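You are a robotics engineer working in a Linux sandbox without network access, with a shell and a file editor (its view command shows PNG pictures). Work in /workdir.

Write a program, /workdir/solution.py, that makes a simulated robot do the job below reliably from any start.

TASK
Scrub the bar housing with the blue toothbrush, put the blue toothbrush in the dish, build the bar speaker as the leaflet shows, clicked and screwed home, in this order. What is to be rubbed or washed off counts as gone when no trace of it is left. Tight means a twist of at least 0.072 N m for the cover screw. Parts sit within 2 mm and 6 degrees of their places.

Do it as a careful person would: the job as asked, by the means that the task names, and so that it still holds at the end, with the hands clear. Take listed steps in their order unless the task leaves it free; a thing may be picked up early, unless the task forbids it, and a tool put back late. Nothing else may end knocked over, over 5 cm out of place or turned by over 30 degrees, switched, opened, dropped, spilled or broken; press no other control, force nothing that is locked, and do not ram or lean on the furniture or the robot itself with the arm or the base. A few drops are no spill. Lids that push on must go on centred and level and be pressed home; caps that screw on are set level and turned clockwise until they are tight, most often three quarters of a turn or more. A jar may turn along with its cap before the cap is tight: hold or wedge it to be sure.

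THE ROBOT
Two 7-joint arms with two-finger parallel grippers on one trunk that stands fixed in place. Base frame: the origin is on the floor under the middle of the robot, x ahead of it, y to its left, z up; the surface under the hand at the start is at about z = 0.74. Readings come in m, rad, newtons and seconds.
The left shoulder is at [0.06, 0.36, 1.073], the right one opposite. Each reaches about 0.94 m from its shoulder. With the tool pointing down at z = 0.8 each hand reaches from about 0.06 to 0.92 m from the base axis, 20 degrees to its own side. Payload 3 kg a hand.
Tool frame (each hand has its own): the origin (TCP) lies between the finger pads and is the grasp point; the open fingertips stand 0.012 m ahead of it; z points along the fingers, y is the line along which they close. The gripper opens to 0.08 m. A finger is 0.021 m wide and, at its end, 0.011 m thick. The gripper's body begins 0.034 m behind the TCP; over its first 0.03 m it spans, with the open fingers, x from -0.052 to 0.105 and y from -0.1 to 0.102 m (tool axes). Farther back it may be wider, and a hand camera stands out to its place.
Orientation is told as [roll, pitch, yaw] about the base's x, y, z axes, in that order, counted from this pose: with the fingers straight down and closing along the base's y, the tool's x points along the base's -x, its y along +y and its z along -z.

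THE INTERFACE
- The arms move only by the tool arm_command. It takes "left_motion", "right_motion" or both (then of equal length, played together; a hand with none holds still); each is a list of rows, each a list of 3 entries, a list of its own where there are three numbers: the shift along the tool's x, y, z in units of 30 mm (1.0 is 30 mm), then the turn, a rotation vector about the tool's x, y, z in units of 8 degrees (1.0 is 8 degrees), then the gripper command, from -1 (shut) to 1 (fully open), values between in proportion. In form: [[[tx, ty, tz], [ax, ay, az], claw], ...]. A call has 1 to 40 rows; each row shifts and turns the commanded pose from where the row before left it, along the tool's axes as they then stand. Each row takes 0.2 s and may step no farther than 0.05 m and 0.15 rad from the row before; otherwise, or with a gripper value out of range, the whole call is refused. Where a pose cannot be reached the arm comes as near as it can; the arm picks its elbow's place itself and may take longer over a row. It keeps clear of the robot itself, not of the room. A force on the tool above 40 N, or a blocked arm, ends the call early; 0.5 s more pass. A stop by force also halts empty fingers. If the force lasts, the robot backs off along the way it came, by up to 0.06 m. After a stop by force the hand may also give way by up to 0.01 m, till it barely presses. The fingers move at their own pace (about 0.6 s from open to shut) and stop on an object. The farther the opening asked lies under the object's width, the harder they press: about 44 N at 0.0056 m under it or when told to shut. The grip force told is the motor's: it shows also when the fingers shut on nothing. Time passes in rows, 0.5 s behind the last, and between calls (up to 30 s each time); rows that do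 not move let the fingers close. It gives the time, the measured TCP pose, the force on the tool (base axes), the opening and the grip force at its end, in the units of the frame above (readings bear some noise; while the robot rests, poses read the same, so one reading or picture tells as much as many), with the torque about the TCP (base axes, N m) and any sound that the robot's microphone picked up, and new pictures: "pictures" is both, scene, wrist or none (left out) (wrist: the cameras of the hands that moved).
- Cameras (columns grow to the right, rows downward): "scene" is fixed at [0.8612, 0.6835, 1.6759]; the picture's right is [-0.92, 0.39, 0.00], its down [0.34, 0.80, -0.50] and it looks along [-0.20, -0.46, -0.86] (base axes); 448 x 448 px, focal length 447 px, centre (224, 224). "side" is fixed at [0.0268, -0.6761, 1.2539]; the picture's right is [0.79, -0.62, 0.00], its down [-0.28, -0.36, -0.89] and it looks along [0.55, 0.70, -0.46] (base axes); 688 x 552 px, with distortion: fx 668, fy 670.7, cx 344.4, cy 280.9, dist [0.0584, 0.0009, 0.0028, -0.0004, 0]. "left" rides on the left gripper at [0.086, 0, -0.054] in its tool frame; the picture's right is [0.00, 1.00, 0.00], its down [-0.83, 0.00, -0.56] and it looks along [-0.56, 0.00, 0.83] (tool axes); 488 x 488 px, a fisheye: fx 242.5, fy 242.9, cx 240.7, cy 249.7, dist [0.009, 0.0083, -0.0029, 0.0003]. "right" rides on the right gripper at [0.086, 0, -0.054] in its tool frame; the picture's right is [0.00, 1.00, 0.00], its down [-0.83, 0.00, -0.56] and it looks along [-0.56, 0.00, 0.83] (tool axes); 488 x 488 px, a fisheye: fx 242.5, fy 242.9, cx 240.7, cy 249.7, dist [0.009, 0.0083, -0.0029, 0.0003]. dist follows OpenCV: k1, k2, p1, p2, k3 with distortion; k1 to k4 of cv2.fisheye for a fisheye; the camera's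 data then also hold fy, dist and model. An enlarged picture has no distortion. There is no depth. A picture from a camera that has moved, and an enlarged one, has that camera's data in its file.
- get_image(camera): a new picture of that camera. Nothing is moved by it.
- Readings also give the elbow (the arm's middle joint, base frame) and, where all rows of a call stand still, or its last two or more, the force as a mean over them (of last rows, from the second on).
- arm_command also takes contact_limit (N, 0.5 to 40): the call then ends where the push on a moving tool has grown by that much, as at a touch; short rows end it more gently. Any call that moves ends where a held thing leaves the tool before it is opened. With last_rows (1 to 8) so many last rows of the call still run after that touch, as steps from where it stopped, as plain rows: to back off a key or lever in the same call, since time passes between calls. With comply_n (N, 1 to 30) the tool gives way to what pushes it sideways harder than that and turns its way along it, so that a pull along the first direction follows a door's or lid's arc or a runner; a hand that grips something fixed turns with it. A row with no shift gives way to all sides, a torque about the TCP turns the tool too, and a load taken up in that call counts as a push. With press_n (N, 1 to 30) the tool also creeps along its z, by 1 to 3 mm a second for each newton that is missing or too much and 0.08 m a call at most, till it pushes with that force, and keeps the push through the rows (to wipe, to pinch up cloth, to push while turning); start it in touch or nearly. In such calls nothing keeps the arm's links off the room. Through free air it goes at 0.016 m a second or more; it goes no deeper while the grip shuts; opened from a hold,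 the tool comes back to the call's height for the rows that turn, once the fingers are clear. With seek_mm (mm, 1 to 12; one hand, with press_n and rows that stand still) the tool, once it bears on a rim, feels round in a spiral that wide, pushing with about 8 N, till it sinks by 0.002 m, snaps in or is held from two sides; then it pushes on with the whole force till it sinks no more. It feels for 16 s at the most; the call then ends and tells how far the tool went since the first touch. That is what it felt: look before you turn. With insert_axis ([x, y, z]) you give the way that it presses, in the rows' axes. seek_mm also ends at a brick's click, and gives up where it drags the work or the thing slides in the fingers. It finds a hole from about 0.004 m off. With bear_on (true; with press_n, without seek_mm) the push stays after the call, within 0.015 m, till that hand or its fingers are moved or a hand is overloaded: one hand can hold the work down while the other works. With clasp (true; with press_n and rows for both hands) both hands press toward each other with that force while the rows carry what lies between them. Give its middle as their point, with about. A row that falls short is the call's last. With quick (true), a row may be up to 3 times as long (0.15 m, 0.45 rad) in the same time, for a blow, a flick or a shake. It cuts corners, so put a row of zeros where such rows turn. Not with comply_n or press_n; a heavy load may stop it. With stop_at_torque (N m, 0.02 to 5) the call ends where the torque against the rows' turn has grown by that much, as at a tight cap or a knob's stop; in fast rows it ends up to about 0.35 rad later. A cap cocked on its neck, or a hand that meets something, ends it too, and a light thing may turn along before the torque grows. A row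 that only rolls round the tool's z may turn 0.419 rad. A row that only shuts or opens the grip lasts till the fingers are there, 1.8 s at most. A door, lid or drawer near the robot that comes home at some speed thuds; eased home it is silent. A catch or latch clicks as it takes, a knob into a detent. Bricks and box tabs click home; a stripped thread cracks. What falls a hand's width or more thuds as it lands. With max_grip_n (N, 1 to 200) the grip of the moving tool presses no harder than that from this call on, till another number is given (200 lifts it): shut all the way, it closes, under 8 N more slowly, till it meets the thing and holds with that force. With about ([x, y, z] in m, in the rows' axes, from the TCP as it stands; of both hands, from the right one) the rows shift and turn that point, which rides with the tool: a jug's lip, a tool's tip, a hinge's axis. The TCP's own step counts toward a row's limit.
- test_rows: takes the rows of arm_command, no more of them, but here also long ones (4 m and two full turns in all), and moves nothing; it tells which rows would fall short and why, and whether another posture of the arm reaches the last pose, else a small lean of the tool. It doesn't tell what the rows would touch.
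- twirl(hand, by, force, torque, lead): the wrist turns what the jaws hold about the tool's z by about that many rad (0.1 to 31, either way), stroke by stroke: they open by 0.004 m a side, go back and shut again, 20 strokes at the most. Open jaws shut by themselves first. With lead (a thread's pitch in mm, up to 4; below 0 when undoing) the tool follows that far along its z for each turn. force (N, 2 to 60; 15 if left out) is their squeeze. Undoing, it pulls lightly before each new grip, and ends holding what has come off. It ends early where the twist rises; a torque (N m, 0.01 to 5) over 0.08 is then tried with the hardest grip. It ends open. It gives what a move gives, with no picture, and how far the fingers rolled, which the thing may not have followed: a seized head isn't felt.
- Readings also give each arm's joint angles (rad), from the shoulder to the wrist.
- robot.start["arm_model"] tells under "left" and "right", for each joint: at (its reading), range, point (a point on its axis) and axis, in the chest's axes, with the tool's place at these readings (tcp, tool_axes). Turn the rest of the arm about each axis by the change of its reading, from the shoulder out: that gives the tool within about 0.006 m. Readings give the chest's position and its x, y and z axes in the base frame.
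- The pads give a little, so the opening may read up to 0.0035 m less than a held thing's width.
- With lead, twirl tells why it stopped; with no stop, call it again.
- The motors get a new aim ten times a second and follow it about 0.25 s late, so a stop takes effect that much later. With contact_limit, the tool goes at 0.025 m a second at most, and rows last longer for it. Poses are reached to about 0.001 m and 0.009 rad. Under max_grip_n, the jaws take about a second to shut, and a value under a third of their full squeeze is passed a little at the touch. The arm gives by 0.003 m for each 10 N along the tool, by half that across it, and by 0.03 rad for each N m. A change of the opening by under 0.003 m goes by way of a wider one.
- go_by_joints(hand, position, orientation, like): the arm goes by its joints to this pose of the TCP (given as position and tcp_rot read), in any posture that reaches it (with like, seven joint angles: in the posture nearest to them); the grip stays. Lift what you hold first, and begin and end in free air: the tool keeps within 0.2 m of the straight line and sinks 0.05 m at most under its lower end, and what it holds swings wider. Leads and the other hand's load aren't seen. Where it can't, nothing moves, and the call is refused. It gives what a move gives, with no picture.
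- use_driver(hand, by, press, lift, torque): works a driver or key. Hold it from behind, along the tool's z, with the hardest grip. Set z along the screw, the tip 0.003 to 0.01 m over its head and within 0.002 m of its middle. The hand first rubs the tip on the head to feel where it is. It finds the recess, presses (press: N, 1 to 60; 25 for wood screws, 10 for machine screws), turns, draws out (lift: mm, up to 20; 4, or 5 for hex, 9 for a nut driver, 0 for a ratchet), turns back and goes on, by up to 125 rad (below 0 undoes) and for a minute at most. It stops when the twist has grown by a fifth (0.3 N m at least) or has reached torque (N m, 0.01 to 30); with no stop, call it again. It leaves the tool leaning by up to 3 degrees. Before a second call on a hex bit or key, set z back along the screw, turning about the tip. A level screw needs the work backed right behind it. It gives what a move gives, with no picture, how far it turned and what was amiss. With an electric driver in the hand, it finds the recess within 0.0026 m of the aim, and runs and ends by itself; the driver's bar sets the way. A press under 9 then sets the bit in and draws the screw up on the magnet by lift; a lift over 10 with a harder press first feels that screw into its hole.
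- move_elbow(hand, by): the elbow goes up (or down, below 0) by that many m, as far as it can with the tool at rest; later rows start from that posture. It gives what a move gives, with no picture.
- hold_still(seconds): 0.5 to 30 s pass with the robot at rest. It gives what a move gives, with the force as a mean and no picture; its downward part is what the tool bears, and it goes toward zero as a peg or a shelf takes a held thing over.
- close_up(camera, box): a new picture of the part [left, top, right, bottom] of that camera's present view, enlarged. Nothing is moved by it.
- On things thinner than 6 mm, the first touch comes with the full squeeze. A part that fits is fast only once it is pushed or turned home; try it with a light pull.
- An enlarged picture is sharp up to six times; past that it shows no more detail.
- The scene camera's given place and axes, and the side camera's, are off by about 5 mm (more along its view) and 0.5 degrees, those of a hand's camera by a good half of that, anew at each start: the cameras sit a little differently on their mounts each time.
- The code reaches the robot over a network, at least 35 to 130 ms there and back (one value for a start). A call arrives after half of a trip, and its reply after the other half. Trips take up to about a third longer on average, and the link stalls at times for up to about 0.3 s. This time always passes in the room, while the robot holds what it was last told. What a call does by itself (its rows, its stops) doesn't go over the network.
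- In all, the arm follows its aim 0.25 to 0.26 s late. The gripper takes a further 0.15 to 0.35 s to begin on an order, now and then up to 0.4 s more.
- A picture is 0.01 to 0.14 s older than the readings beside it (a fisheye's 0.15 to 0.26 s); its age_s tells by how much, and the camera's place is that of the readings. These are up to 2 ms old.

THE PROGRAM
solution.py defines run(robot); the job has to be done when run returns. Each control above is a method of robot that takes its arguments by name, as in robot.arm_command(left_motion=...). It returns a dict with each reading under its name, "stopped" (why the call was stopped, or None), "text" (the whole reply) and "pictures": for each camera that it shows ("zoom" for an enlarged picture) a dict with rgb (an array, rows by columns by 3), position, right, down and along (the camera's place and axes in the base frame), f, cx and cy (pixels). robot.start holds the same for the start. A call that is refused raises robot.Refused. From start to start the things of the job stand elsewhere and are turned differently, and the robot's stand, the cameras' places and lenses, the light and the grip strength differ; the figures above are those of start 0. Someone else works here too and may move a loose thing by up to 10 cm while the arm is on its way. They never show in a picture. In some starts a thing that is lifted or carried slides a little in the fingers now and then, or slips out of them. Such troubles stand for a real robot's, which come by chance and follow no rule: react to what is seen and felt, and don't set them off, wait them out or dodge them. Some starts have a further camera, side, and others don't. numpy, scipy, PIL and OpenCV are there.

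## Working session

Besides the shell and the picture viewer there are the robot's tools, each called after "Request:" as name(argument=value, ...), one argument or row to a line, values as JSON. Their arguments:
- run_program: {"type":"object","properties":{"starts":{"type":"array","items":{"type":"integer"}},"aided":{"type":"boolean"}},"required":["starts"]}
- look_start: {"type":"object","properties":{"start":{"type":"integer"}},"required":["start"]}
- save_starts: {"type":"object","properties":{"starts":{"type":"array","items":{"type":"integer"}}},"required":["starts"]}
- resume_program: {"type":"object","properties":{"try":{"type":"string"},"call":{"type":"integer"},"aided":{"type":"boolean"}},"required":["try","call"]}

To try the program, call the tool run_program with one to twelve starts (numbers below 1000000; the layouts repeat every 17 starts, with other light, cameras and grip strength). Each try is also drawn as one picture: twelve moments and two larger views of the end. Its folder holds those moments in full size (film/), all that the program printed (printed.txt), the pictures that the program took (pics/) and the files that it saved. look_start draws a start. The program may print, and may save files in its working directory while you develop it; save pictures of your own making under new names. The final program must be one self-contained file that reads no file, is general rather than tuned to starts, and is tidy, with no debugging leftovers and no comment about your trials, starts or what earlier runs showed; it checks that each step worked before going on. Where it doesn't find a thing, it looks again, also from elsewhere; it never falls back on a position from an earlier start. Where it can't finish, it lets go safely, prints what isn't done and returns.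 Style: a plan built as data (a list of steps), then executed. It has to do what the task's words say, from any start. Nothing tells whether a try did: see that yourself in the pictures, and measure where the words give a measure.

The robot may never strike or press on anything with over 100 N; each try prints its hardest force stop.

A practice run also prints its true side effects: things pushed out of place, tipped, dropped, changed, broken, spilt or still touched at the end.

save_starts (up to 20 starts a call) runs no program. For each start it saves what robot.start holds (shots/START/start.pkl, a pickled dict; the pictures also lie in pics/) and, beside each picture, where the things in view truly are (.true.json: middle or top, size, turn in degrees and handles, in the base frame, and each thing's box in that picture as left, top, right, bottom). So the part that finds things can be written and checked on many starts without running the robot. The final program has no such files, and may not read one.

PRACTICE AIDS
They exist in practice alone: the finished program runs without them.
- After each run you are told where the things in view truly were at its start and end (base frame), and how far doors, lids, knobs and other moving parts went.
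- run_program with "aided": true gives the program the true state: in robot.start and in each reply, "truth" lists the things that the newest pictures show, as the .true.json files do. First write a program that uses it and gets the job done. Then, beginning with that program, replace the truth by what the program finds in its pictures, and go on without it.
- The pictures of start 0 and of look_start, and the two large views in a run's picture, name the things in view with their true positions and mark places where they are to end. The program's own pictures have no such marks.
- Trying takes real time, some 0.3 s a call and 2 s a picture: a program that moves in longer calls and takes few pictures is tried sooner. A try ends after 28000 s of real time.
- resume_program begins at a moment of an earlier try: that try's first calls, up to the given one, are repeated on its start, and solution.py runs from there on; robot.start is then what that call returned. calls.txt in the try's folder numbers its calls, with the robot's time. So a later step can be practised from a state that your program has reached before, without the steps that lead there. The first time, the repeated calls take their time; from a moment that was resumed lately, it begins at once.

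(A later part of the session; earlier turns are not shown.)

```bash
cd /workdir; cat src/4_vision.py
```

```text
# ---------------------------------------------------------------------------------------------------------------------
# Seeing

def sample(image, pixels):
    """The image's values at these pixels."""
    rows = pixels.reshape(-1, pixels.shape[-2], 2).astype(np.float32)
    values = cv2.remap(image, rows, None, cv2.INTER_LINEAR, borderMode=cv2.BORDER_REPLICATE)
    return values.reshape(pixels.shape[:-1] + image.shape[2:])


def blurred(image, sigma):
    return cv2.GaussianBlur(image, (0, 0), sigma)


def tints(rgb):
    """Red and blue against green, and brightness, as logarithms."""
    red, green, blue = np.moveaxis(np.log(rgb + 8), -1, 0)
    return np.stack([red - green, blue - green, (red + green + blue) / 3], -1)


def likeness(tint, colour):
    """How well tints, told against the mat's, suit a colour: from 0 to 1."""
    low, high = np.array(COLOURS[colour], np.float32).T
    beyond = np.maximum(np.maximum(low - tint, tint - high), 0) / np.float32([0.035, 0.035, 0.15])
    return np.exp(-(beyond ** 2).sum(-1))


def mat_tint(rgb):
    """The tint of the bluish mat that fills much of this picture."""
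    tint = tints(blurred(rgb.astype(np.float32), 1.5))[::3, ::3].reshape(-1, 3)
    tint = tint[tint[:, 1] - tint[:, 0] > 0.12]
    middle = np.median(tint, 0)
    for _ in range(5):
        middle = np.median(tint[norm(tint[:, :2] - middle[:2], axis=1) < 0.05], 0)
    return middle


@dataclass
class Eye:
    """A hand's camera: where it sits on the tool, and the tint that the table's mat has in its pictures."""
    mount: np.ndarray
    mat: np.ndarray = None


class View:
    """An enlarged picture, with the pose and the opening of the hand that took it."""

    def __init__(self, picture, eye, tool, opening):
        self.eye, self.tool, self.hand = eye, tool, hand_bodies(tool, opening)
        self.rgb = picture["rgb"].astype(np.float32)
        self.focal, self.centre = picture["f"], np.array([picture["cx"], picture["cy"]]) - 0.5
        self.size = np.array(self.rgb.shape[1::-1])
        self.maps = {}

    @property
    def camera(self):
        return self.tool @ self.eye.mount

    def project(self, points):
        """The pixels of the points, and the picture's scale there in pixels per mm."""
        local = carried(inv(self.camera), points)
        scale = self.focal / np.maximum(local[..., 2], 1)
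        return local[..., :2] * scale[..., None] + self.centre, scale

    def shows(self, points, others=()):
        """Which points are in the picture, not hidden by the hand or by the other bodies."""
        pixels = self.project(points)[0]
        seen = ((pixels > 3) & (pixels < self.size - 4)).all(1)
        for body in [*self.hand, *others]:
            if seen.any():
                seen[seen] = ~body.hides(points[seen], self.camera[:3, 3])
        return seen

    @cached_property
    def tint(self):
        return tints(blurred(self.rgb, 1.0)) - self.eye.mat

    @cached_property
    def slopes(self):
        """Per pixel: the squared colour gradient, in units of a faint edge, as a vector of twice its angle."""
        smooth = blurred(self.rgb, 1.1)
        across, down = np.gradient(smooth, axis=1), np.gradient(smooth, axis=0)
        slopes = np.stack([(across ** 2 - down ** 2).sum(2), 2 * (across * down).sum(2)], -1)
        slopes /= blurred(smooth.mean(2), 2)[..., None] + 30
        return slopes / (12 * np.quantile(norm(slopes, axis=2), 0.35) + 0.03)

    def edge_map(self, sigma):
        sigma = round(max(sigma, 1))
        if sigma not in self.maps:
            size = norm(self.slopes, axis=2, keepdims=True)
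            self.maps[sigma] = blurred(self.slopes / (size + 2 * np.sqrt(size) + 1e-6), sigma) * max(sigma / 2, 1)
        return self.maps[sigma]

    def colour_map(self, colour):
        if colour not in self.maps:
            self.maps[colour] = likeness(self.tint, colour)
        return self.maps[colour]

    def outline(self, body, others, spacing=5):
        """The body's edge samples that this view shows: points, directions, and lengths in pixels."""
        points, directions, left, right, lengths, crease, lot = body.shape.edges
        to_eye = carried(inv(body.pose), self.camera[:3, 3]) - points
        front, back = (to_eye * left).sum(1) > 0, (to_eye * right).sum(1) > 0
        placed = carried(body.pose, points)
        pixels, scale = self.project(placed)
        lengths = lengths * scale * norm(np.cross(unit(to_eye), directions), axis=1)
        kept = np.flatnonzero(((front != back) | (front & crease)) & (lot < lengths / spacing))
        kept = kept[self.shows(placed[kept], [body, *others])]
        return points[kept], directions[kept], np.maximum(lengths[kept], spacing)

    def crossings(self, points, directions):
        """Pixels and scale of edge samples, and the direction across the edge in the picture."""
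        pixels, scale = self.project(points)
        along = unit(self.project(points + 0.1 * directions)[0] - pixels)
        return pixels, scale, along[:, ::-1] * (1, -1)

    def nearest_edges(self, pixels, across, window):
        """The offset of the likeliest edge across each sample, in pixels, and its strength from 0 to 1."""
        steps = np.arange(-np.ceil(2.5 * window) - 1, np.ceil(2.5 * window) + 2)
        slopes = sample(self.slopes, pixels[:, None] + across[:, None] * steps[:, None])
        profile = np.sqrt(np.maximum((slopes * doubled(across)[:, None]).sum(-1), 0))
        before, here, after = profile[:, :-2], profile[:, 1:-1], profile[:, 2:]
        strength = here ** 2 / (here ** 2 + here + 1) * ((here >= before) & (here >= after))
        offsets = steps[1:-1] + (after - before) / np.maximum(4 * here - 2 * before - 2 * after, 1e-6)
        best = np.arange(len(pixels)), (strength * np.exp(-(steps[1:-1] / window) ** 2 / 2)).argmax(1)
        return np.where(strength[best] > 0, offsets[best], 0), strength[best]

    def colour_match(self, body, poses, others):
        """Per pose, the summed likeness of the skin samples that this view shows; and how many those are."""
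        points, normals, owner = body.shape.skin
        placed = carried(body.pose, points)
        facing = (unit(self.camera[:3, 3] - placed) * (normals @ body.pose[:3, :3].T)).sum(1)
        kept = np.flatnonzero(facing > np.maximum(2 * lots(len(points), 4)[:, 3], 0.2))
        kept = kept[self.shows(placed[kept], [body, *others])]
        colours = np.array([solid.colour or "" for solid in body.shape.solids])[owner[kept]]
        total = np.zeros(len(poses))
        for colour in set(colours) - {""}:
            pixels = self.project(carried(poses, points[kept[colours == colour]]))[0]
            total += sample(self.colour_map(colour), pixels).sum(1)
        return total, (colours != "").sum()


def doubled(directions):
    x, y = directions.T
    return np.c_[x * x - y * y, 2 * x * y]


@dataclass
class Guess:
    """Where a body may be: near its pose, shifted along and turned about the axes of `pivot` by about `spread`."""
    body: Body
    spread: tuple
    pivot: np.ndarray = None
    odds: float = 1.0  # below 1 for an unusual way to lie
    floor: float = 0.0  # no corner can be lower

    def __post_init__(self):
        self.spread = np.array(self.spread, float)
        if self.pivot is None:
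            self.pivot = frame(self.body.middle)

    def poses(self, changes):
        return self.pivot @ nudged(np.eye(4), changes) @ inv(self.pivot) @ self.body.pose


@dataclass(eq=False)
class Fit:
    """A measured body; `edges` and `colour` tell from 0 to 1 how well the pictures bear it out."""
    body: Body
    edges: float = 0.0
    colour: float = 0.0
    seen: float = 0.0
    odds: float = 1.0

    @property
    def quality(self):
        return self.edges * (0.3 + 0.7 * self.colour) * self.odds

    @property
    def good(self):
        return self.seen > 60 and self.quality > self.body.kind.least


def scan(guess, views, others, centre=np.zeros(6), share=2.0, count=500):
    """Try many changes within that share of the guess's spread; returns the best score and change, and their step."""
    travel = share * guess.spread * np.r_[1, 1, 1, [np.radians(guess.body.shape.radius)] * 3]
    step = 0.6 * max(np.prod(1 + 1.5 * travel) / count, 1) ** (1 / max((travel > 1).sum(), 1))
    changes = centre + ((lots(count, 6) + 0.5) % 1 * 2 - 1) * share * guess.spread
    poses = guess.poses(changes)
    body = replace(guess.body, pose=poses[0])
    edges, colours, lengths, skin = np.zeros(count), np.zeros(count), 1e-6, 1e-6
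    for view in views:
        scale = min(view.project(body.middle)[1], 15)
        points, directions, weights = view.outline(body, others, np.clip(body.shape.radius * scale / 10, 4, 20))
        if len(points):
            across = view.crossings(carried(body.pose, points), directions @ body.pose[:3, :3].T)[2]
            found = sample(view.edge_map(step * scale), view.project(carried(poses, points))[0])
            edges, lengths = edges + (found * doubled(across)).sum(-1) @ weights, lengths + weights.sum()
            total, samples = view.colour_match(body, poses, others)
            colours, skin = colours + total, skin + samples
    scores = edges / lengths + 0.5 * colours / skin
    return scores.max(), changes[scores.argmax()], step


def refine(guess, views, others, change=np.zeros(6), window=1.0, eye=None):
    """Draw the body's edges onto the pictures' edges. With `eye`, that camera's mount is corrected as well."""
    spreads = np.r_[guess.spread, MOUNT_SPREAD if eye else np.zeros(6)] + 1e-4
    state, mount = np.r_[change, np.zeros(6)], eye and eye.mount
    for step, share in enumerate([1, 1, 0.7, 0.5, 0.35, 0.25, 0.25]):
        body = replace(guess.body, pose=guess.poses(state[:6]))
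        if step in (0, 3):
            outlines = [(view, *view.outline(body, others)) for view in views]
        rows = [edge_equations(view, body, guess.pivot, *outline, window * share)
                for view, *outline in outlines if len(outline[0])]
        if not rows:
            return Fit(body)
        jacobian, misses, strengths, lengths, blurs = map(np.concatenate, zip(*rows))
        delta = np.zeros(12)
        for _ in range(4):
            left = misses - jacobian @ delta
            weights = strengths * lengths / 40 / blurs ** 2 / (1 + (left / np.maximum(blurs, window * share / 2)) ** 2)
            delta = np.linalg.solve((jacobian.T * weights) @ jacobian + np.diag(spreads ** -2),
                                    (jacobian.T * weights) @ misses - state / spreads ** 2)
        state = state + delta
        if eye:
            eye.mount = mount @ nudged(np.eye(4), state[6:])
    body = replace(guess.body, pose=guess.poses(state[:6]))
    support = strengths * np.exp(-((misses - jacobian @ delta) / blurs) ** 2 / 8)
    totals, samples = zip(*[view.colour_match(body, body.pose[None], others) for view in views])
    return Fit(body, support @ lengths / lengths.sum(), (sum(totals)[0] + 2) / (sum(samples) + 3), lengths.sum())


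def edge_equations(view, body, pivot, points, directions, lengths, window):
    """How far each edge sample misses its edge, in mm, and how changes of the body and the camera alter that."""
    points = carried(body.pose, points)
    pixels, scale, across = view.crossings(points, directions @ body.pose[:3, :3].T)
    offsets, strengths = view.nearest_edges(pixels, across, max(window * np.median(scale), 1.2))
    camera = view.camera
    pull = np.c_[across, -((pixels - view.centre) * across).sum(1) / view.focal] @ camera[:3, :3].T
    columns = []
    for about, sign in ((pivot, 1), (camera, -1)):
        local = sign * pull @ about[:3, :3]
        columns += [local, np.radians(np.cross(carried(inv(about), points), local))]
    return np.hstack(columns), offsets / scale, strengths, lengths, np.hypot(0.5 / scale, 0.15)


def measure(guesses, views, others, tries=3):
    """The best fit among the likeliest of some guesses, each narrowed down from coarse to fine."""
    fits = [Fit(guesses[0].body)]
    scans = sorted(((scan(guess, views, others), guess) for guess in guesses), key=lambda entry: -entry[0][0])
    for (_, change, step), guess in scans[:tries]:
        for share in (1, 0.5, 0.25, 0.12):
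            if step > 1.2:
                _, change, step = scan(guess, views, others, change, share)
        fit = refine(guess, views, others, change, 1.5 * step)
        sunk = max(guess.floor - fit.body.corners[:, 2].min(), 0)
        fits.append(replace(fit, odds=guess.odds / (1 + (sunk / 2) ** 2)))
    return max(fits, key=lambda fit: fit.quality)


def mosaic(views, colours, grid, height, others):
    """How well each cell at this height suits each colour in the views that see it best; and which cells are seen."""
    coarse = Grid(grid.low, grid.low + np.subtract(grid.size, 1) * grid.cell, max(grid.cell, 5)).places(height)
    sums, total = {colour: np.zeros(grid.size, np.float32) for colour in colours}, np.zeros(grid.size, np.float32)
    stretch = np.diag([grid.cell / max(grid.cell, 5)] * 2 + [1])
    for view in views:
        points = coarse.reshape(-1, 3)
        weights = view.shows(points, others) * unit(view.camera[:3, 3] - points)[:, 2] ** 6 * view.project(points)[1] ** 2
        if not weights.any():
            continue
        lens = np.array([[view.focal, 0, view.centre[0]], [0, view.focal, view.centre[1]], [0, 0, 1]])
        plane = np.array([[0, grid.cell, grid.low[0]], [grid.cell, 0, grid.low[1]], [0, 0, height], [0, 0, 1]])
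        weights = warped(weights.reshape(coarse.shape[:2]).astype(np.float32), stretch, grid)
        weights *= warped(np.ones(view.rgb.shape[:2], np.float32), lens @ inv(view.camera)[:3] @ plane, grid) > 0.99
        total += weights
        for colour in colours:
            sums[colour] += weights * warped(view.colour_map(colour), lens @ inv(view.camera)[:3] @ plane, grid)
    return {colour: sums[colour] / (total + 1e-6) for colour in colours}, total > 1e-4


def warped(image, to_image, grid):
    return cv2.warpPerspective(image, to_image, grid.size[::-1], flags=cv2.INTER_LINEAR | cv2.WARP_INVERSE_MAP)


def resting(kind, rest):
    """The pose in which the kind lies so on z = 0, with its middle over the origin."""
    turned = Body(kind, rest)
    return frame(-np.r_[turned.middle[:2], turned.corners[:, 2].min()]) @ rest


def spins(kind, rest):
    """Whether the kind, lying so, is the same at any yaw."""
    return kind.turns == 24 and abs(rest[2, 2]) > 0.99


def sightings(kind, views, area, others, floor, count):
    """The places at which the colours suit the kind as seen from above, best first, as (score, x, y, yaw, rest)."""
    size = kind.shape.radius
    grid = Grid(area[0] - size - 8, area[1] + size + 8, max(1.0, size / 30))
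    within = ((grid.places()[..., :2] > area[0]) & (grid.places()[..., :2] < area[1])).all(-1)
    taken = cv2.dilate(Relief(others, grid).heights, grid.disc(2.5)) > floor + 3
    tall = [body for body in others if body.corners[:, 2].max() > floor + 10]
    found = []
    for rest in kind.rests:
        span = (-kind.swing, kind.swing) if kind.swing else (0, 180 if kind.turns == 2 else 360)
        yaws = [0] if spins(kind, rest) else np.arange(*span, np.clip(700 / size, 3, 30))
        patch = around((0, 0), grid.cell * np.ceil((size + 6) / grid.cell + 2), grid.cell)
        tops = [Relief([Body(kind, pose(yaw=yaw) @ resting(kind, rest))], patch, 0) for yaw in yaws]
        for top in tops:
            top.colours[top.heights > 80] = ""
        colours, counts = np.unique(tops[0].colours[tops[0].colours != ""], return_counts=True)
        key = colours[counts.argmax()]
        maps, _ = mosaic(views, colours, grid, floor + 0.8 * tops[0].heights[tops[0].colours == key].mean(), tall)
        maps = {colour: np.where(taken, 0, maps[colour]) for colour in colours}
        scores = []
        for top in tops:
            inside = (top.heights > 0).astype(np.uint8)
            ring = cv2.dilate(inside, patch.disc(4 + 2 * grid.cell)) - cv2.dilate(inside, patch.disc(grid.cell))
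            kernels = {colour: (top.colours == colour) / counts.sum() for colour in colours}
            kernels[key] = kernels[key] - 0.8 * ring / ring.sum()
            scores.append(sum(cv2.filter2D(maps[colour], -1, kernels[colour].astype(np.float32)) for colour in colours))
        best, which = np.max(scores, 0) * within, np.argmax(scores, 0)
        for _ in range(count):
            cell = np.unravel_index(best.argmax(), best.shape)
            if best[cell] < 0.1:
                break
            found.append((best[cell], *(grid.low + np.array(cell) * grid.cell), yaws[which[cell]], rest))
            cv2.circle(best, cell[::-1], int(0.7 * size / grid.cell), 0, -1)
    return sorted(found, key=lambda entry: -entry[0])


def ways_to_lie(body, floor, loose, turn):
    """Guesses for a body whose place from above is about known: flat on the floor, or raised and leaning."""
    kind, guesses = body.kind, []
    rest = min(kind.rests, key=lambda rest: angle_between(rest[2, :3], body.pose[2, :3]))
    odds = 1.0 if rest is kind.rests[0] else 0.85
    turn = 0 if spins(kind, rest) else turn
    for level, play, tilt, chance in [(0, 0.1, 0.1, 1), (9, 3, 0.7, 0.93), (2, 2, 9, 0.88)][:3 if kind.grip else 1]:
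        start = levelled(body.pose, rest[2, :3]) if tilt < 5 else body.pose
        start = frame(np.r_[body.middle[:2] - Body(kind, start).middle[:2],
                            floor + level - Body(kind, start).corners[:, 2].min()]) @ start
        guesses.append(Guess(Body(kind, start), (loose, loose, play, tilt, tilt, turn), None, odds * chance,
                             floor + (level > 5) * 5))
    return guesses


def levelled(start, axis):
    """The pose turned by the least that brings this axis of its own upright."""
    turn = Rotation.align_vectors([UP], [start[:3, :3] @ axis])[0]
    return frame(start[:3, 3], turn.as_matrix() @ start[:3, :3])


def best_views(views, body, others, count=3):
    """The views that show most of the body, and most clearly."""
    points = carried(body.pose, body.shape.skin[0][::10])
    worth = [view.shows(points, [other for other in others if other.middle[2] > body.middle[2] + 10]).mean() ** 2
             * view.project(body.middle)[1] for view in views]
    return [views[k] for k in np.argsort(worth)[::-1][:count] if worth[k] > 0.02 * max(worth)]


def search(kind, views, area, others, count=1, floor=TABLE):
    """The fits of the kind in the views, best first; the search ends once `count` of them are beyond doubt."""
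    fits = []
    size = kind.shape.radius
    for score, x, y, yaw, rest in sightings(kind, views, area, others, floor, count + 3):
        sure = [fit for fit in fits if fit.quality > kind.least + 0.15]
        if len(sure) >= count and all(norm(fit.body.middle[:2] - (x, y)) > size for fit in sure):
            continue
        flips = [0] if kind.turns == 2 or kind.swing or spins(kind, rest) else [0, 180]
        starts = [Body(kind, pose(x, y, floor, yaw=yaw + flip) @ resting(kind, rest)) for flip in flips]
        loose = 1 + size / 40 + np.ptp(starts[0].corners[:, 2]) / 12
        guesses = [guess for start in starts for guess in ways_to_lie(start, floor, loose, np.clip(400 / size, 3, 12))]
        chosen = best_views(views, starts[0], others, 3 if size < 80 else 6)
        fit = measure(guesses, chosen, others, tries=4)
        if kind.lookalikes:
            turned = [Guess(Body(kind, fit.body.pose @ pose(yaw=yaw)), (0.2, 0.2, 0.1, 0.1, 0.1, 6), odds=fit.odds)
                      for yaw in kind.lookalikes]
            fit = measure(turned, chosen, others, len(turned))
        fit.body.views, fit.odds = tuple(chosen), fit.odds * min(1, 0.5 + 0.7 * score)
        rivals = [other for other in fits if norm(other.body.middle - fit.body.middle) < size]
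        if fit.seen > 60 and all(fit.quality > other.quality for other in rivals):
            fits = [other for other in fits if other not in rivals] + [fit]
    return sorted(fits, key=lambda fit: -fit.quality)


def mat_area(views, area):
    """The corners of the level rectangle that the mat covers within the area."""
    grid = Grid(*area, 3)
    mat = cv2.morphologyEx((mosaic(views, ["mat"], grid, TABLE, [])[0]["mat"] > 0.8).astype(np.uint8),
                           cv2.MORPH_OPEN, grid.disc(9))
    cells = [np.flatnonzero(mat.sum(axis) > 0.2 * mat.sum(axis).max())[[0, -1]] for axis in (1, 0)]
    return grid.low + np.transpose(cells) * grid.cell + [[-5, 3], [5, -3]]
```

```bash
cd /workdir; cat src/5_arms.py src/6_plans.py
```

```text
# ---------------------------------------------------------------------------------------------------------------------
# The arms

DOWN = pose(pitch=180)
UPPER_ARM, FOREARM, REACH = 327, 392.5, 712
FLANGE, WRIST = 207, 88  # from the TCP back along the tool, and from there across to the wrist


class Setback(Exception):
    """Something went otherwise than planned; the step may be tried again."""


def box_skin(low, high, spacing):
    axes = [np.linspace(a, b, int(np.ceil((b - a) / spacing)) + 1) for a, b in zip(low, high)]
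    points = np.stack(np.meshgrid(*axes), -1).reshape(-1, 3)
    return points[((points == low) | (points == high)).any(1)]


FINGER_SKIN = np.vstack([box_skin((-9, 0, -4), (9, 11.5, 12), 2.3), box_skin((-10.5, 0, -34), (10.5, 25, -4), 3.5)])
HAND_SKIN = np.vstack([box_skin((-22, -103, -112), (22, 103, -34), 12), box_skin((-51, -16, -80), (-27, 16, -42), 12),
                       box_skin((75, -18, -84), (111, 18, -47), 12), box_skin((22, -10, -100), (80, 10, -65), 20),
                       box_skin((10, -75, -160), (75, -10, -115), 22),
                       *(circle(44, z) for z in range(-210, -100, 25))])
FOREARM_BALL = np.vstack([circle(58, 0), circle(50, -29), circle(29, -50)[::2], [(0, 0, -58)]])


def fingers(opening):
    finger = FINGER_SKIN + (0, opening / 2, 0)
    return np.vstack([finger, finger * (1, -1, 1)])


class Arm:
    """One arm with its camera. `load` is the body that it holds, and `hold` that body's pose in the tool's frame."""

    def __init__(self, robot, name):
        start = robot.start
        chest = frame(1000 * np.array(start["chest position"]), np.transpose(start["chest axes"]))
        self.robot, self.name, self.reading = robot, name, start
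        self.shoulder = carried(chest, 1000 * np.array(start["arm_model"][name]["point"][0]))
        self.lens = {key: start["pictures"][name][key] for key in ("f", "cx", "cy")}
        self.eye = Eye(MOUNT, mat_tint(start["pictures"][name]["rgb"]))
        self.claw, self.load, self.hold = 1.0, None, None
        self.origin = None  # the tool's pose where the load was taken
        self.clicked = False  # whether the load was heard to snap in, and not to pop out again
        self.aim = self.tool  # the pose that the arm is told to hold; it follows in steps of 1 mm and half a degree

    def read(self, what):
        return np.array(self.reading[f"{self.name}_{what}"])

    @property
    def tool(self):
        return frame(1000 * self.read("position"), Rotation.from_euler("xyz", self.read("tcp_rot")).as_matrix()) @ DOWN

    @property
    def opening(self):
        return 1000 * float(self.read("opening"))

    @property
    def yaw(self):
        return np.degrees(np.arctan2(-self.tool[0, 1], self.tool[1, 1]))

    def posture(self, tools):
        """For each tool pose, with the elbow up: the wrist, the elbow, and the turn of the last joint."""
        along = tools[..., :3, 2]
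        flange, elbow = tools[..., :3, 3] - FLANGE * along, self.shoulder
        for _ in range(3):
            outward = unit(np.cross(along, np.cross(flange - elbow, along)))
            wrist = flange - WRIST * outward
            span, ahead = norm(wrist - self.shoulder, axis=-1, keepdims=True), unit(wrist - self.shoulder)
            foot = np.clip((span ** 2 + UPPER_ARM ** 2 - FOREARM ** 2) / (2 * span), -UPPER_ARM, UPPER_ARM)
            elbow = self.shoulder + foot * ahead + np.sqrt(UPPER_ARM ** 2 - foot ** 2) * unit(UP - ahead * ahead[..., 2:])
        twist = np.degrees(np.arctan2(*(-(outward * tools[..., :3, axis]).sum(-1) for axis in (1, 0))))
        return wrist, elbow, (twist + 225) % 360 - 225

    def strain(self, tools):
        """What each tool pose costs in reach and in the last joint's turn; infinite where the arm cannot take it."""
        wrist, _, twist = self.posture(tools)
        spare = REACH - norm(wrist - self.shoulder, axis=-1)
        cost = np.maximum(25 - spare, 0) / 8 + np.maximum(np.abs(twist + 45) - 130, 0) / 10
        return np.where((spare > 0) & (np.abs(twist + 45) < 154), cost, np.inf)

    def bulk(self, tools):
        """Points on the hand's body, the camera, the wrist and the forearm, for each tool pose."""
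        wrist, elbow, _ = self.posture(tools)
        centres = wrist[..., None, :] + (elbow - wrist)[..., None, :] * np.linspace(0, 0.6, 7)[:, None]
        forearm = (centres[..., None, :] + FOREARM_BALL).reshape(tools.shape[:-2] + (-1, 3))
        return np.concatenate([carried(tools, HAND_SKIN), forearm], axis=-2)

    def tips(self, tools):
        """Points on the fingers and on what they hold, for each tool pose."""
        held = [carried(self.hold, np.vstack([self.load.shape.skin[0], self.load.shape.corners]))] if self.load else []
        return carried(tools, np.vstack([fingers(self.opening), *held]))

    def way_to(self, goal):
        """Closely spaced poses from here to the goal; the hand turns the way round that its last joint allows."""
        ends = np.array([self.aim, goal])
        swings = np.array([Rotation.align_vectors([end[:3, 2]], [-UP])[0].as_rotvec(degrees=True) for end in ends])
        level = Rotation.from_rotvec(-swings, degrees=True).as_matrix() @ ends[:, :3, :3]
        yaws, twists = np.degrees(np.arctan2(-level[:, 0, 1], level[:, 1, 1])), self.posture(ends)[2]
        yaws[1] -= 360 * np.round((np.diff(yaws) - np.diff(twists))[0] / 360)
        stops = np.c_[ends[:, :3, 3], swings, yaws]
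        count = int(np.abs(np.diff(stops, axis=0) / (33, 33, 33, 6, 6, 6, 8)).max()) + 2
        return np.array([nudged(pose(yaw=stop[6]) @ DOWN, stop[:6]) for stop in np.linspace(*stops, count)])

    def call(self, control, **arguments):
        try:
            self.reading = getattr(self.robot, control)(**arguments)
        except self.robot.Refused as refusal:
            raise Setback(f"the robot refused: {refusal}") from refusal
        for sound in re.findall("snap|pop", " ".join(re.findall("^heard: .*", self.reading["text"], re.MULTILINE))):
            self.clicked = sound == "snap"
        if self.load and (self.opening < self.load.kind.grip.width / 3 or "left the" in (self.reading["stopped"] or "")):
            lost, self.load = self.load, None
            raise Setback(f"the {lost.kind.name} slipped out of the fingers")
        if self.load:
            self.load.pose = self.tool @ self.hold

    def command(self, rows, **options):
        """Play rows of shifts and turns in the tool's axes; returns whether a touch ended them."""
        rows = [[list(np.divide(row[:3], 30)), list(np.divide(row[3:], 8)), self.claw] for row in rows]
        for first in range(0, len(rows), 40):
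            self.call("arm_command", **{f"{self.name}_motion": rows[first:first + 40]}, **options)
            stopped = self.reading["stopped"] or ""
            if "as much as was asked" in stopped or (stopped and "seek_mm" in options):
                return True
            if stopped or "out of reach" in self.reading["text"]:
                raise Setback(f"the {self.name} arm did not get through: {stopped or 'out of reach'}")
        return False

    def follow(self, poses, step=45, rest=0, **options):
        """Go through the poses in straight lines, then wait for `rest` rows; returns whether a touch came first."""
        rows, poses = [], [self.aim, *poses]
        for here, there in zip(poses, poses[1:]):
            change = change_between(here, there)
            count = int(max(norm(change[:3]) / step, norm(change[3:]) / 8.3)) + 1
            rows += [(change.reshape(2, 3) @ axes).ravel() / count
                     for axes in nudged(here, np.outer(np.arange(count) / count, change))[:, :3, :3]]
        try:
            touched = self.command(rows + [np.zeros(6)] * rest, **options)
        finally:
            self.aim = self.tool
        miss = change_between(poses[-1], self.tool)
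        if not touched and "press_n" not in options and norm(miss[3:]) < 0.8:
            trust = 0.5 if norm(poses[-1][:3, 3] - poses[0][:3, 3]) < 30 and norm(miss[:3]) < 2.5 else 0.85
            self.aim = frame(trust * miss[:3]) @ poses[-1]
        return touched

    def rise(self, height):
        self.follow([raised(self.aim, height)])

    def feel_down(self, goal, step=2, limit=3):
        """Go slowly to the goal; returns whether a touch came first."""
        return self.follow([goal], step, contact_limit=limit)

    def line_up(self, goal, point):
        """Go over the goal at the present height; returns the goal, shifted so that this point of the tool's frame
        gets to its place although the hand is turned a little otherwise than it is told."""
        self.follow([raised(goal, self.aim[2, 3] - goal[2, 3])], rest=1)
        return frame((goal - self.tool)[:3, :3] @ point) @ goal

    def press(self, force, poses=(), step=7, rest=8, **options):
        """Push straight down with the force, while going through the poses."""
        self.follow(poses, step, rest, press_n=force, insert_axis=list(-self.tool[2, :3]), **options)

    def ease(self):
        """Take back a push that lasts."""
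        self.call("hold_still", seconds=0.5)
        force = self.read("force")
        if norm(force) > 2.5:
            self.follow([frame(force * (0.15, 0.15, 0.35)) @ self.aim])
            self.aim = self.tool

    def open(self, width):
        self.claw, self.load = min(width / 40 - 1, 1), None
        self.command([np.zeros(6)])

    def shut(self, force):
        self.claw = -1
        self.command([np.zeros(6)], max_grip_n=force)
        self.call("hold_still", seconds=0.5)

    def picture(self, point, size):
        """An enlarged picture, about `size` across, around the point."""
        self.call("hold_still", seconds=1.0)
        local = carried(inv(self.tool @ self.eye.mount), point)
        pixel = self.lens["f"] * np.arctan2(norm(local[:2]), local[2]) * unit(local[:2])
        half = int(np.clip(self.lens["f"] * np.arctan(size / 2 / norm(local)), 40, 150))
        u, v = np.clip(pixel + (self.lens["cx"], self.lens["cy"]), half + 1, 486 - half).astype(int).tolist()
        picture = self.robot.close_up(camera=self.name, box=[u - half, v - half, u + half, v + half])["pictures"]["zoom"]
        axes = np.transpose([picture[axis] for axis in ("right", "down", "along")]) @ MOUNT[:3, :3].T
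        return View(picture, self.eye, frame(self.tool[:3, 3], Rotation.from_matrix(axes).as_matrix()), self.opening)
# ---------------------------------------------------------------------------------------------------------------------
# Choosing where to look from and how to take hold

BENCH = Grid((150, -850), (1250, 850), 2)
FINGER_ROOM = dict(sides=[(0.5, 7), (1.5, 3), (3, 0)], least=0, enough=2.5)
BULK_ROOM = dict(sides=[(7, 6), (12, 2), (20, 0)], least=3, enough=10)
ROLL_COST = 0.7  # per degree
GAPS = [(5, 0), (2.5, 1.5)]  # between an open finger and the thing, and what so little costs


def tightness(relief, points, sides, least, enough):
    """The cost of the room beside and below each set of points; infinite where there is less than the least below."""
    rooms = np.array([relief.headroom(points, side) for side, _ in sides])
    costs = 4 * (np.maximum(enough - rooms, 0) / (enough - least)) ** 2 + [[cost] for _, cost in sides]
    return np.where(rooms > least, costs, np.inf).min(0)


def slant(tools):
    return angle_between(tools[..., :3, 2], -UP)


class Site:
    """A place for the hand to work at. `litter` tells the heights of whatever else may lie there."""

    def __init__(self, bodies, point, litter=None):
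        self.bench, self.close, self.litter = Relief(bodies, BENCH), Relief(bodies, around(point, 120, 0.5)), litter

    def cost(self, arm, tools, opening):
        tips = carried(tools, fingers(opening))
        cost = tightness(self.close, tips, **FINGER_ROOM) + tightness(self.bench, arm.bulk(tools), **BULK_ROOM)
        return cost + 6 * (self.litter.headroom(tips, 1) < 0) if self.litter else cost


@dataclass
class Goals:
    """Poses of which any will do for a thing, with what each costs."""
    poses: np.ndarray
    costs: np.ndarray

    def ease(self, arm, grips, twists):
        """The tool poses for each grip and goal, and their costs in open space."""
        tools = self.poses @ grips[..., None, :, :]
        turning = np.abs(arm.posture(tools)[2] - twists[..., None]) / 200
        return tools, self.costs + arm.strain(tools) + slant(tools) / 12 + turning

    def best(self, arm, grip, twist, opening, site):
        """The cost and the pose of the goal that is easiest with this grip."""
        tools, costs = self.ease(arm, grip, np.array(twist))
        within = np.isfinite(costs)
        if within.any():
            costs[within] += site.cost(arm, tools[within], opening)
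        return costs.min(), self.poses[costs.argmin()]


@dataclass
class Grasp:
    """The tool's pose in the thing's frame, and the opening for coming down."""
    grip: np.ndarray = None
    opening: float = 0
    cost: float = 40


@cache
def grips_of(kind, roll):
    """All the tool's poses on the kind that are rolled so far to the side about the pads' touch, and their costs."""
    grip = kind.grip
    choices = np.array([(*top, *rest) for top, *rest in product(grip.tops, grip.yaws, grip.tilts, grip.bites,
                                                                (0, 3.5, -3.5, 6.5, -6.5))])
    tops, (yaws, tilts, bites, offsets) = choices[:, :3], choices[:, 3:].T
    touches, pads = np.tile(np.eye(4), (2, len(choices), 1, 1))
    touches[:, :3, :3] = Rotation.from_euler("ZY", np.c_[yaws, tilts + 180], degrees=True).as_matrix()
    touches[:, :3, 3], pads[:, :3, 3] = tops - np.outer(bites / 2, UP), np.c_[offsets, 0 * bites, bites / 2 - 12]
    costs = 4 * (1 - bites / grip.bites[0]) + (offsets / 4) ** 2 + norm(tops - grip.tops[0], axis=1) / 20
    return touches @ pose(roll=roll) @ pads, costs + ROLL_COST * abs(roll)


def best_grasp(arm, body, site, goals, goal_site, shunned=()):
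    """The cheapest grasp with which the arm can take the body and bring it to one of the goals, or None."""
    best, width = Grasp(), body.kind.grip.width
    for roll in (0, 5, -5, 10, -10, 15, -15):
        if ROLL_COST * abs(roll) >= best.cost:
            break
        grips, costs = grips_of(body.kind, roll)
        tools = body.pose @ grips
        twists = arm.posture(tools)[2]
        costs = costs + arm.strain(tools) + slant(tools) / 12 + np.abs(twists + 45) / 200
        for tool in shunned:
            costs += 10 * (norm(tools[:, :3, :3] - tool[:3, :3], axis=(1, 2)) < 0.4)
        bounds, near = np.full(len(costs), np.inf), costs < best.cost  # the costs in open space
        bounds[near] = costs[near] + goals.ease(arm, grips[near], twists[near])[1].min(-1)
        for picks in np.array_split(np.argsort(bounds), len(bounds) // 30 + 1):
            picks = picks[bounds[picks] < best.cost]
            if not len(picks):
                break
            rooms = np.array([site.cost(arm, tools[picks], width + 2 * gap) + cost for gap, cost in GAPS])
            for pick, room, which in zip(picks, rooms.min(0), rooms.argmin(0)):
                if bounds[pick] + room < best.cost:
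                    cost = costs[pick] + room + goals.best(arm, grips[pick], twists[pick], width, goal_site)[0]
                    if cost < best.cost:
                        best = Grasp(grips[pick], width + 2 * GAPS[which][0], cost)
    return best if best.opening else None


def vantage(arm, point, distance, yaw, lean, relief, bodies):
    """A tool pose from which the camera sees the point, about from that distance and yaw, and leaning so far."""
    choices = np.array(list(product(range(0, 360, 15), (0, 15, 30), (0, 40, 90, 160), (24, 8))))
    tools = np.array([frame(point) @ pose(pitch=-lean - more, yaw=yaw + turn) @ pose(z=distance + back, pitch=sight)
                      @ DOWN @ frame(-MOUNT[:3, 3]) for turn, more, back, sight in choices])
    costs = np.abs((choices[:, 0] + 180) % 360 - 180) / 70 + choices[:, 1:] @ (0.15, 0.02, -0.02)
    costs += 2 * arm.strain(tools)
    best, least = None, np.inf
    for k in np.argsort(costs):
        if costs[k] >= least:
            break
        if min(relief.headroom(points, 20) for points in (arm.tips(tools[k]), arm.bulk(tools[k]))) > 15:
            marks = circle(6, 4) + point
            hidden = np.any([body.hides(marks, carried(tools[k], MOUNT[:3, 3])) for body in bodies] or [[0]], axis=0)
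            if costs[k] + 12 * hidden.mean() < least:
                best, least = tools[k], costs[k] + 12 * hidden.mean()
    if best is None:
        raise Setback(f"the {arm.name} hand finds no place to look from")
    return best


def arched(heights):
    """The lowest arch that stays above these heights."""
    steps = np.arange(len(heights))
    return np.max([np.interp(steps, ends, heights[list(ends)], -np.inf, -np.inf) for ends in combinations(steps, 2)], 0)
```

```bash
cd /workdir; cat src/7_bench.py
```

```text
# ---------------------------------------------------------------------------------------------------------------------
# Finding, taking and setting down

LOOSE = [(COVER, 1), (DISH, 1), (BOARD, 1), (BRUSH, 1), (BATTERY, 1), (TUBE, 2), (DRIVER, 2), (CLAMP, 2), (GASKET, 2),
         (PLUG, 1), (FOOT, 2), (SCREW, 4)]
WORK_AREA = np.array([(-140, -620), (480, 600)])  # around the housing
BACKGROUND = np.array([(200, -400), (600, 400)])
TALLEST, LOW = 235, 25  # the heights of the tallest thing that may stand on the mat, and of the usual ones


@dataclass(frozen=True)
class Seat:
    """Where a kind belongs on a base, how hard it is pushed home, and from how high at the most it is let go."""
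    kind: Kind
    base: Kind
    place: tuple
    push: float = 3
    clicks: bool = False
    drop: float = 0
    play: float = 3.5  # how far to the side it may be seen to sit
    leeway: tuple = ((pose(), 0),)  # changes of the place that will do, with their costs

    def goals(self, base):
        turns = [pose(yaw=yaw) for yaw in np.arange(self.kind.turns) * 360 / self.kind.turns]
        poses, costs = zip(*[(raised(base.pose @ frame(self.place) @ change @ turn, self.drop), cost)
                             for change, cost in self.leeway for turn in turns])
        return Goals(np.array(poses), np.array(costs, float))


class Bench:
    """What is known of the bench, and the two arms that work at it."""

    def __init__(self, robot):
        self.left, self.right = Arm(robot, "left"), Arm(robot, "right")
        self.bodies = []  # all that is known to be there
        self.mounted = []  # the housing, and what moves with it
        self.leads = []  # doubtful sightings
        self.shunned = []  # tool poses at which a grasp has failed
        self.ground = TABLE + TALLEST  # until the tall things are known, they may be anywhere
        self.area = None

    def one(self, kind):
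        return next(body for body in [*self.mounted, *self.bodies] if body.kind is kind)

    def without(self, *bodies):
        return [body for body in self.bodies if body not in bodies]

    def arms_for(self, point):
        """Both arms, first the one on the point's side of the housing."""
        middle = self.mounted[0].middle[1] if self.mounted else 0
        return [self.left, self.right][::1 if point[1] > middle - 1 else -1]

    def park(self, arm):
        goal = frame(arm.shoulder * (1, 1.8, 1) + (290, 0, -20)) @ DOWN
        if norm(arm.tool[:3, 3] - goal[:3, 3]) > 20:
            self.move(arm, goal)

    def travel(self, arm, goal):
        """Bring the tool to the goal, with the other arm out of the way."""
        self.park(self.right if arm is self.left else self.left)
        self.move(arm, goal)

    def move(self, arm, goal):
        """Go straight up, over all that is in the way, and straight down to the goal."""
        relief, way = Relief(self.without(arm.load), BENCH, self.ground), arm.way_to(goal)
        lack = np.maximum(16 - np.minimum(relief.headroom(arm.tips(way), 20), relief.headroom(arm.bulk(way), 20)), 0)
        way[:, 2, 3] = arched(way[:, 2, 3] + lack)
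        arm.follow([way[0]] * 3 * int(lack[0] > 1) + list(way[1:]), rest=1)
        if lack[-1] > 1 and arm.feel_down(goal, 5, 6):
            arm.rise(15)
            raise Setback(f"the {arm.name} hand met something on its way down")

    def look(self, arm, point, size, distance=None, yaw=0, lean=0):
        others = self.without(arm.load)
        screens = [body for body in others if body.gap(point) > 1]
        distance = distance or max(170, 0.9 * size)
        self.travel(arm, vantage(arm, point, distance, yaw, lean, Relief(others, BENCH, self.ground), screens))
        return arm.picture(point, size)

    def examine(self, arm, body):
        """Pictures from above and from the side: of the body, or of both its ends if it is long."""
        size, distance = np.clip(2 * body.shape.radius + 50, 90, 150), 270 if arm.load else 140
        ends = [(0, 150, 0), (0, -150, 0)] if body.shape.radius > 150 else [(0, 0, 0)]
        return [self.look(arm, carried(body.pose, body.shape.middle + end), size, distance, arm.yaw, lean)
                for end, leans in zip(ends, [(35, 0), (0, 35)]) for lean in leans]

    def find_housing(self):
        """Look for the housing from where the hands are, then from other places."""
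        area = np.array([(250, -450), (900, 450)])
        views = [arm.picture(arm.tool[:3, 3] * (1, 0.5, 0) + UP * TABLE, 560) for arm in (self.left, self.right)]
        for point in [None, *(np.array([x, y, TABLE]) for x in (450, 620) for y in (120, -120))]:
            if point is not None:
                views.append(self.look(self.arms_for(point)[0], point, 500, 400))
            for fit in search(FULL_NEST, views, area, [])[:1]:
                if fit.good:
                    self.mounted = [Body(HOUSING, fit.body.pose @ pose(yaw=180 * (fit.body.pose[0, 0] < 0)))]
                    self.bodies = [Body(NEST, fit.body.pose), *self.mounted]
                    return
        raise Setback("the housing is not to be seen")

    def survey(self, shift=(0, 0), yaw=0):
        """Pictures of the whole work area from above."""
        places = [(x, y) for k, y in enumerate(range(440, -441, -220)) for x in (0, 270)[::(-1) ** k]]
        points = [np.r_[self.mounted[0].middle[:2] + place + shift, TABLE] for place in places]
        return [self.look(self.arms_for(point)[0], point, 340, 370, yaw) for point in points]

    def note(self, kind, count, views, area=None, floor=TABLE):
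        """Search the views for that many of the kind; what is sure goes among the bodies, the rest among the leads."""
        fits = search(kind, views, self.area if area is None else area, self.bodies, count, floor)
        sure = [fit.body for fit in fits[:count] if fit.good]
        self.bodies += sure
        self.leads += [fit.body for fit in fits if fit.body not in sure and fit.quality > 0.4 * kind.least]
        return sure

    def calibrate(self, arm):
        """Measure the housing from several sides, and with it where the camera sits on the hand."""
        housing, side = self.mounted[0], np.sign(arm.shoulder[1])
        views = [self.look(arm, carried(housing.pose, (0, side * y, 20)), 150, 180, yaw, lean)
                 for y, yaw, lean in [(140, -90, 30), (140, 60, 30), (0, 0, 25), (-140, -45, 0)]]
        fits = []
        for flip in (0, 180):
            arm.eye.mount, body = MOUNT, replace(housing, pose=housing.pose @ pose(yaw=flip))
            for window in (3, 1):
                fit = refine(Guess(body, (3, 3, 0, 0, 0, 1)), views, [self.one(NEST)], window=window, eye=arm.eye)
                body = fit.body
            fits.append((fit, arm.eye.mount))
        fit, arm.eye.mount = max(fits, key=lambda entry: entry[0].edges)
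        if fit.edges < 0.4:
            raise Setback(f"the {arm.name} camera's pictures of the housing do not agree")
        housing.pose, housing.views = fit.body.pose, housing.views + tuple(views)

    def look_around(self):
        self.ground = TABLE + TALLEST
        self.find_housing()
        views = self.survey()
        self.area = mat_area(views, self.mounted[0].middle[:2] + WORK_AREA)
        for kind, area in [(TOOL_BLOCK, self.area), (LEAFLET, self.mounted[0].middle[:2] + BACKGROUND)]:
            if not self.note(kind, 1, views, area):
                views += self.survey((40, 60), -120)
                if not self.note(kind, 1, views, area):
                    raise Setback(f"the {kind.name} is not to be seen")
        self.note_drivers(views)
        self.ground, self.leads = TABLE + LOW, []
        self.calibrate(self.right)
        self.calibrate(self.left)
        self.refit(self.one(TOOL_BLOCK), views, (2, 2, 0, 0, 0, 1))
        for kind, count in LOOSE:
            self.note(kind, count, views)

    def note_drivers(self, views):
        """Tell by their colours in which of the block's two holes each driver stands."""
        stand = self.one(TOOL_BLOCK)
        orders = [[Body(kind, stand.pose @ pose(yaw=flip) @ pose(0, y, 6)) for kind, y in
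                   [(ELECTRIC_DRIVER, 42), (HAND_DRIVER, -42)]] for flip in (0, 180)]
        drivers = max(orders, key=lambda order: sum(view.colour_match(body, body.pose[None], [])[0][0]
                                                    for body in order for view in views))
        stand.pose = drivers[0].pose @ pose(0, -42, -6)
        self.bodies += drivers

    def refit(self, body, views, spread=(1.2, 1.2, 0, 0, 0, 0.3)):
        """Measure a known body anew; all that is mounted moves as one."""
        fit = measure([Guess(body, spread)], views, self.without(body))
        if fit.good:
            change = fit.body.pose @ inv(body.pose)
            for moved in self.mounted if body in self.mounted else [body]:
                moved.pose = change @ moved.pose
        return fit.good

    def floor_under(self, body):
        """The height of what the body lies on, if that is known."""
        relief = Relief([other for other in self.without(body) if other.kind.shape.radius > 100 and other.kind is not LEAFLET],
                        around(body.middle, 4, 1))
        return float(np.median(relief.heights))

    def inspect(self, lead, reach):
        """Look down on the lead's place; returns the thing, if it is within that reach, as one of the bodies."""
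        self.bodies, kind = self.without(lead), lead.kind
        view = self.look(self.arms_for(lead.middle)[0], lead.middle, 2 * (kind.shape.radius + reach) + 30)
        area = np.clip(lead.middle[:2] + [[-reach], [reach]], *self.area)
        for fit in search(kind, [view], area, self.bodies, floor=self.floor_under(lead))[:1]:
            if fit.good:
                self.bodies.append(fit.body)
                return fit.body

    def find(self, kind, first=None):
        """A loose thing of this kind, seen from close by. Looks where it was, then around there, then everywhere."""
        for shift, yaw in [(None, None), ((50, 70), -150), ((-20, -70), 60)]:
            if shift:
                self.note(kind, 1, self.survey(shift, yaw))
            known = [body for body in self.without(*self.mounted) if body.kind is kind]
            for lead in sorted(known, key=lambda body: body is not first):
                body = self.inspect(lead, 15)
                if not body and (lead := self.inspect(lead, 115)):
                    body = self.inspect(lead, 15)
                if body:
                    return body
            for lead in [lead for lead in self.leads if lead.kind is kind]:
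                self.leads.remove(lead)
                if body := self.inspect(lead, 15):
                    return body
        raise Setback(f"the {kind.name} is not to be seen")

    def site_of(self, body):
        """The body's site, with all that its picture from above shows on the mat around it as litter."""
        litter = Relief([], around(body.middle, 70, 1))
        maps, seen = mosaic(body.views[:1], ["mat"], litter.grid, TABLE + 8, self.bodies)
        clear = Relief(self.bodies, litter.grid).under(litter.grid.places(), 3) == TABLE
        strange = cv2.morphologyEx((seen & clear & (maps["mat"] < 0.1)).astype(np.uint8), cv2.MORPH_OPEN, np.ones((3, 3)))
        litter.heights[strange > 0] = TABLE + 16
        return Site(self.bodies, body.middle, litter)

    def choose_grasp(self, body, goals):
        site, goal_site = self.site_of(body), Site(self.without(body), goals.poses[0, :3, 3])
        for arm in self.arms_for(body.middle):
            if grasp := best_grasp(arm, body, site, goals, goal_site, self.shunned):
                return arm, grasp
        raise Setback(f"neither hand can take the {body.kind.name} as it lies")

    def look_again(self, arm, body):
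        """Measure the body anew, with a further picture from where the hand is."""
        view, others = arm.picture(body.middle, min(2 * body.shape.radius + 30, 160)), self.without(body)
        guesses = [Guess(body, (1, 1, 1, 1, 1, 0 if spins(body.kind, body.pose) else 2), None, 0.88, TABLE),
                   *ways_to_lie(body, self.floor_under(body), 1, 2)]
        fit = measure(guesses, [*body.views, view], others, tries=4)
        if not refine(Guess(fit.body, np.zeros(6)), [view], others).good:
            body.views = ()
            raise Setback(f"the {body.kind.name} is no longer where it was seen")
        body.pose, body.views = fit.body.pose, (*body.views, view)

    def take(self, body, goals):
        """Take hold of the body in a way that suits the goals; returns the arm that holds it."""
        for _ in range(3):
            (arm, grasp), seen = self.choose_grasp(body, goals), body.pose
            arm.open(grasp.opening)
            self.travel(arm, raised(body.pose @ grasp.grip, 40))
            self.look_again(arm, body)
            if norm(change_between(seen, body.pose) / (2, 2, 2, 4, 4, 4)) < 1:
                break
        tool, body.views = body.pose @ grasp.grip, ()
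        arm.follow([raised(tool, 30)])
        self.shunned.append(tool)
        touched = arm.feel_down(tool, 5, 4)
        if touched and (arm.tool - tool)[2, 3] > 2:
            arm.rise(30)
            raise Setback(f"a finger met something beside the {body.kind.name}")
        if not touched and norm(arm.tool[:3, 3] - tool[:3, 3]) > 1.0:
            arm.follow([tool])
        off = change_between(np.eye(4), inv(arm.tool) @ tool) * (1, 0, 1, 0, 1, 0)
        arm.shut(body.kind.grip.force)
        if not -3.5 < arm.opening - body.kind.grip.width < 2:
            arm.open(grasp.opening)
            arm.rise(30)
            raise Setback(f"the fingers missed the {body.kind.name}")
        self.shunned.pop()
        arm.load, arm.hold, arm.origin = body, nudged(np.eye(4), off) @ inv(grasp.grip), arm.tool
        return arm

    def check_hold(self, arm, view):
        """Measure how the load sits in the fingers: as before, squared up by the pads, or after sliding in them."""
        pads, skew = view.tool @ pose(z=8), np.degrees(np.arcsin(arm.hold[1, 2] * np.sign(arm.hold[2, 2])))
        guesses = []
        for share in np.linspace(0, 1, int(abs(skew) / 3) + 1):
            body = replace(arm.load, pose=pads @ pose(roll=share * skew) @ pose(z=-8) @ arm.hold)
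            guesses += [Guess(body, (0.5, 0.3 + abs(skew) / 20, 0.15, 1, 1.2, 1), pads),
                        Guess(body, (3, 0.4, 3, 2, 6, 2), pads, odds=0.7)]
        fit = measure(guesses, [view], [], len(guesses))
        if fit.good:
            arm.hold = inv(view.tool) @ fit.body.pose
            arm.load.pose = arm.tool @ arm.hold
        return fit.good

    def lack(self, arm, tool, side, below):
        """By how much the tool pose must be raised for the fingers and the load to have that much room."""
        relief = Relief(self.without(arm.load), around(carried(tool, arm.hold[:3, 3]), arm.load.shape.radius + 90, 0.5))
        return below - relief.headroom(arm.tips(tool), side)

    def best_goal(self, arm, goals):
        site = Site(self.without(arm.load), goals.poses[0, :3, 3])
        for ease in (0, 3):
            grip, width = inv(arm.hold) @ pose(z=-ease), arm.load.kind.grip.width - ease
            cost, goal = goals.best(arm, grip, arm.posture(arm.tool)[2], width, site)
            if np.isfinite(cost):
                return goal
        raise Setback(f"the {arm.load.kind.name} cannot be set down as it is held")

    def let_go(self, arm):
        arm.ease()
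        arm.open(max(arm.opening + 3.3, arm.load.kind.grip.width + 2))
        arm.rise(35)

    def put_back(self, arm):
        """Set the load down where it was taken."""
        self.travel(arm, raised(arm.origin, 20))
        arm.feel_down(raised(arm.origin, -1), 3)
        self.let_go(arm)
```

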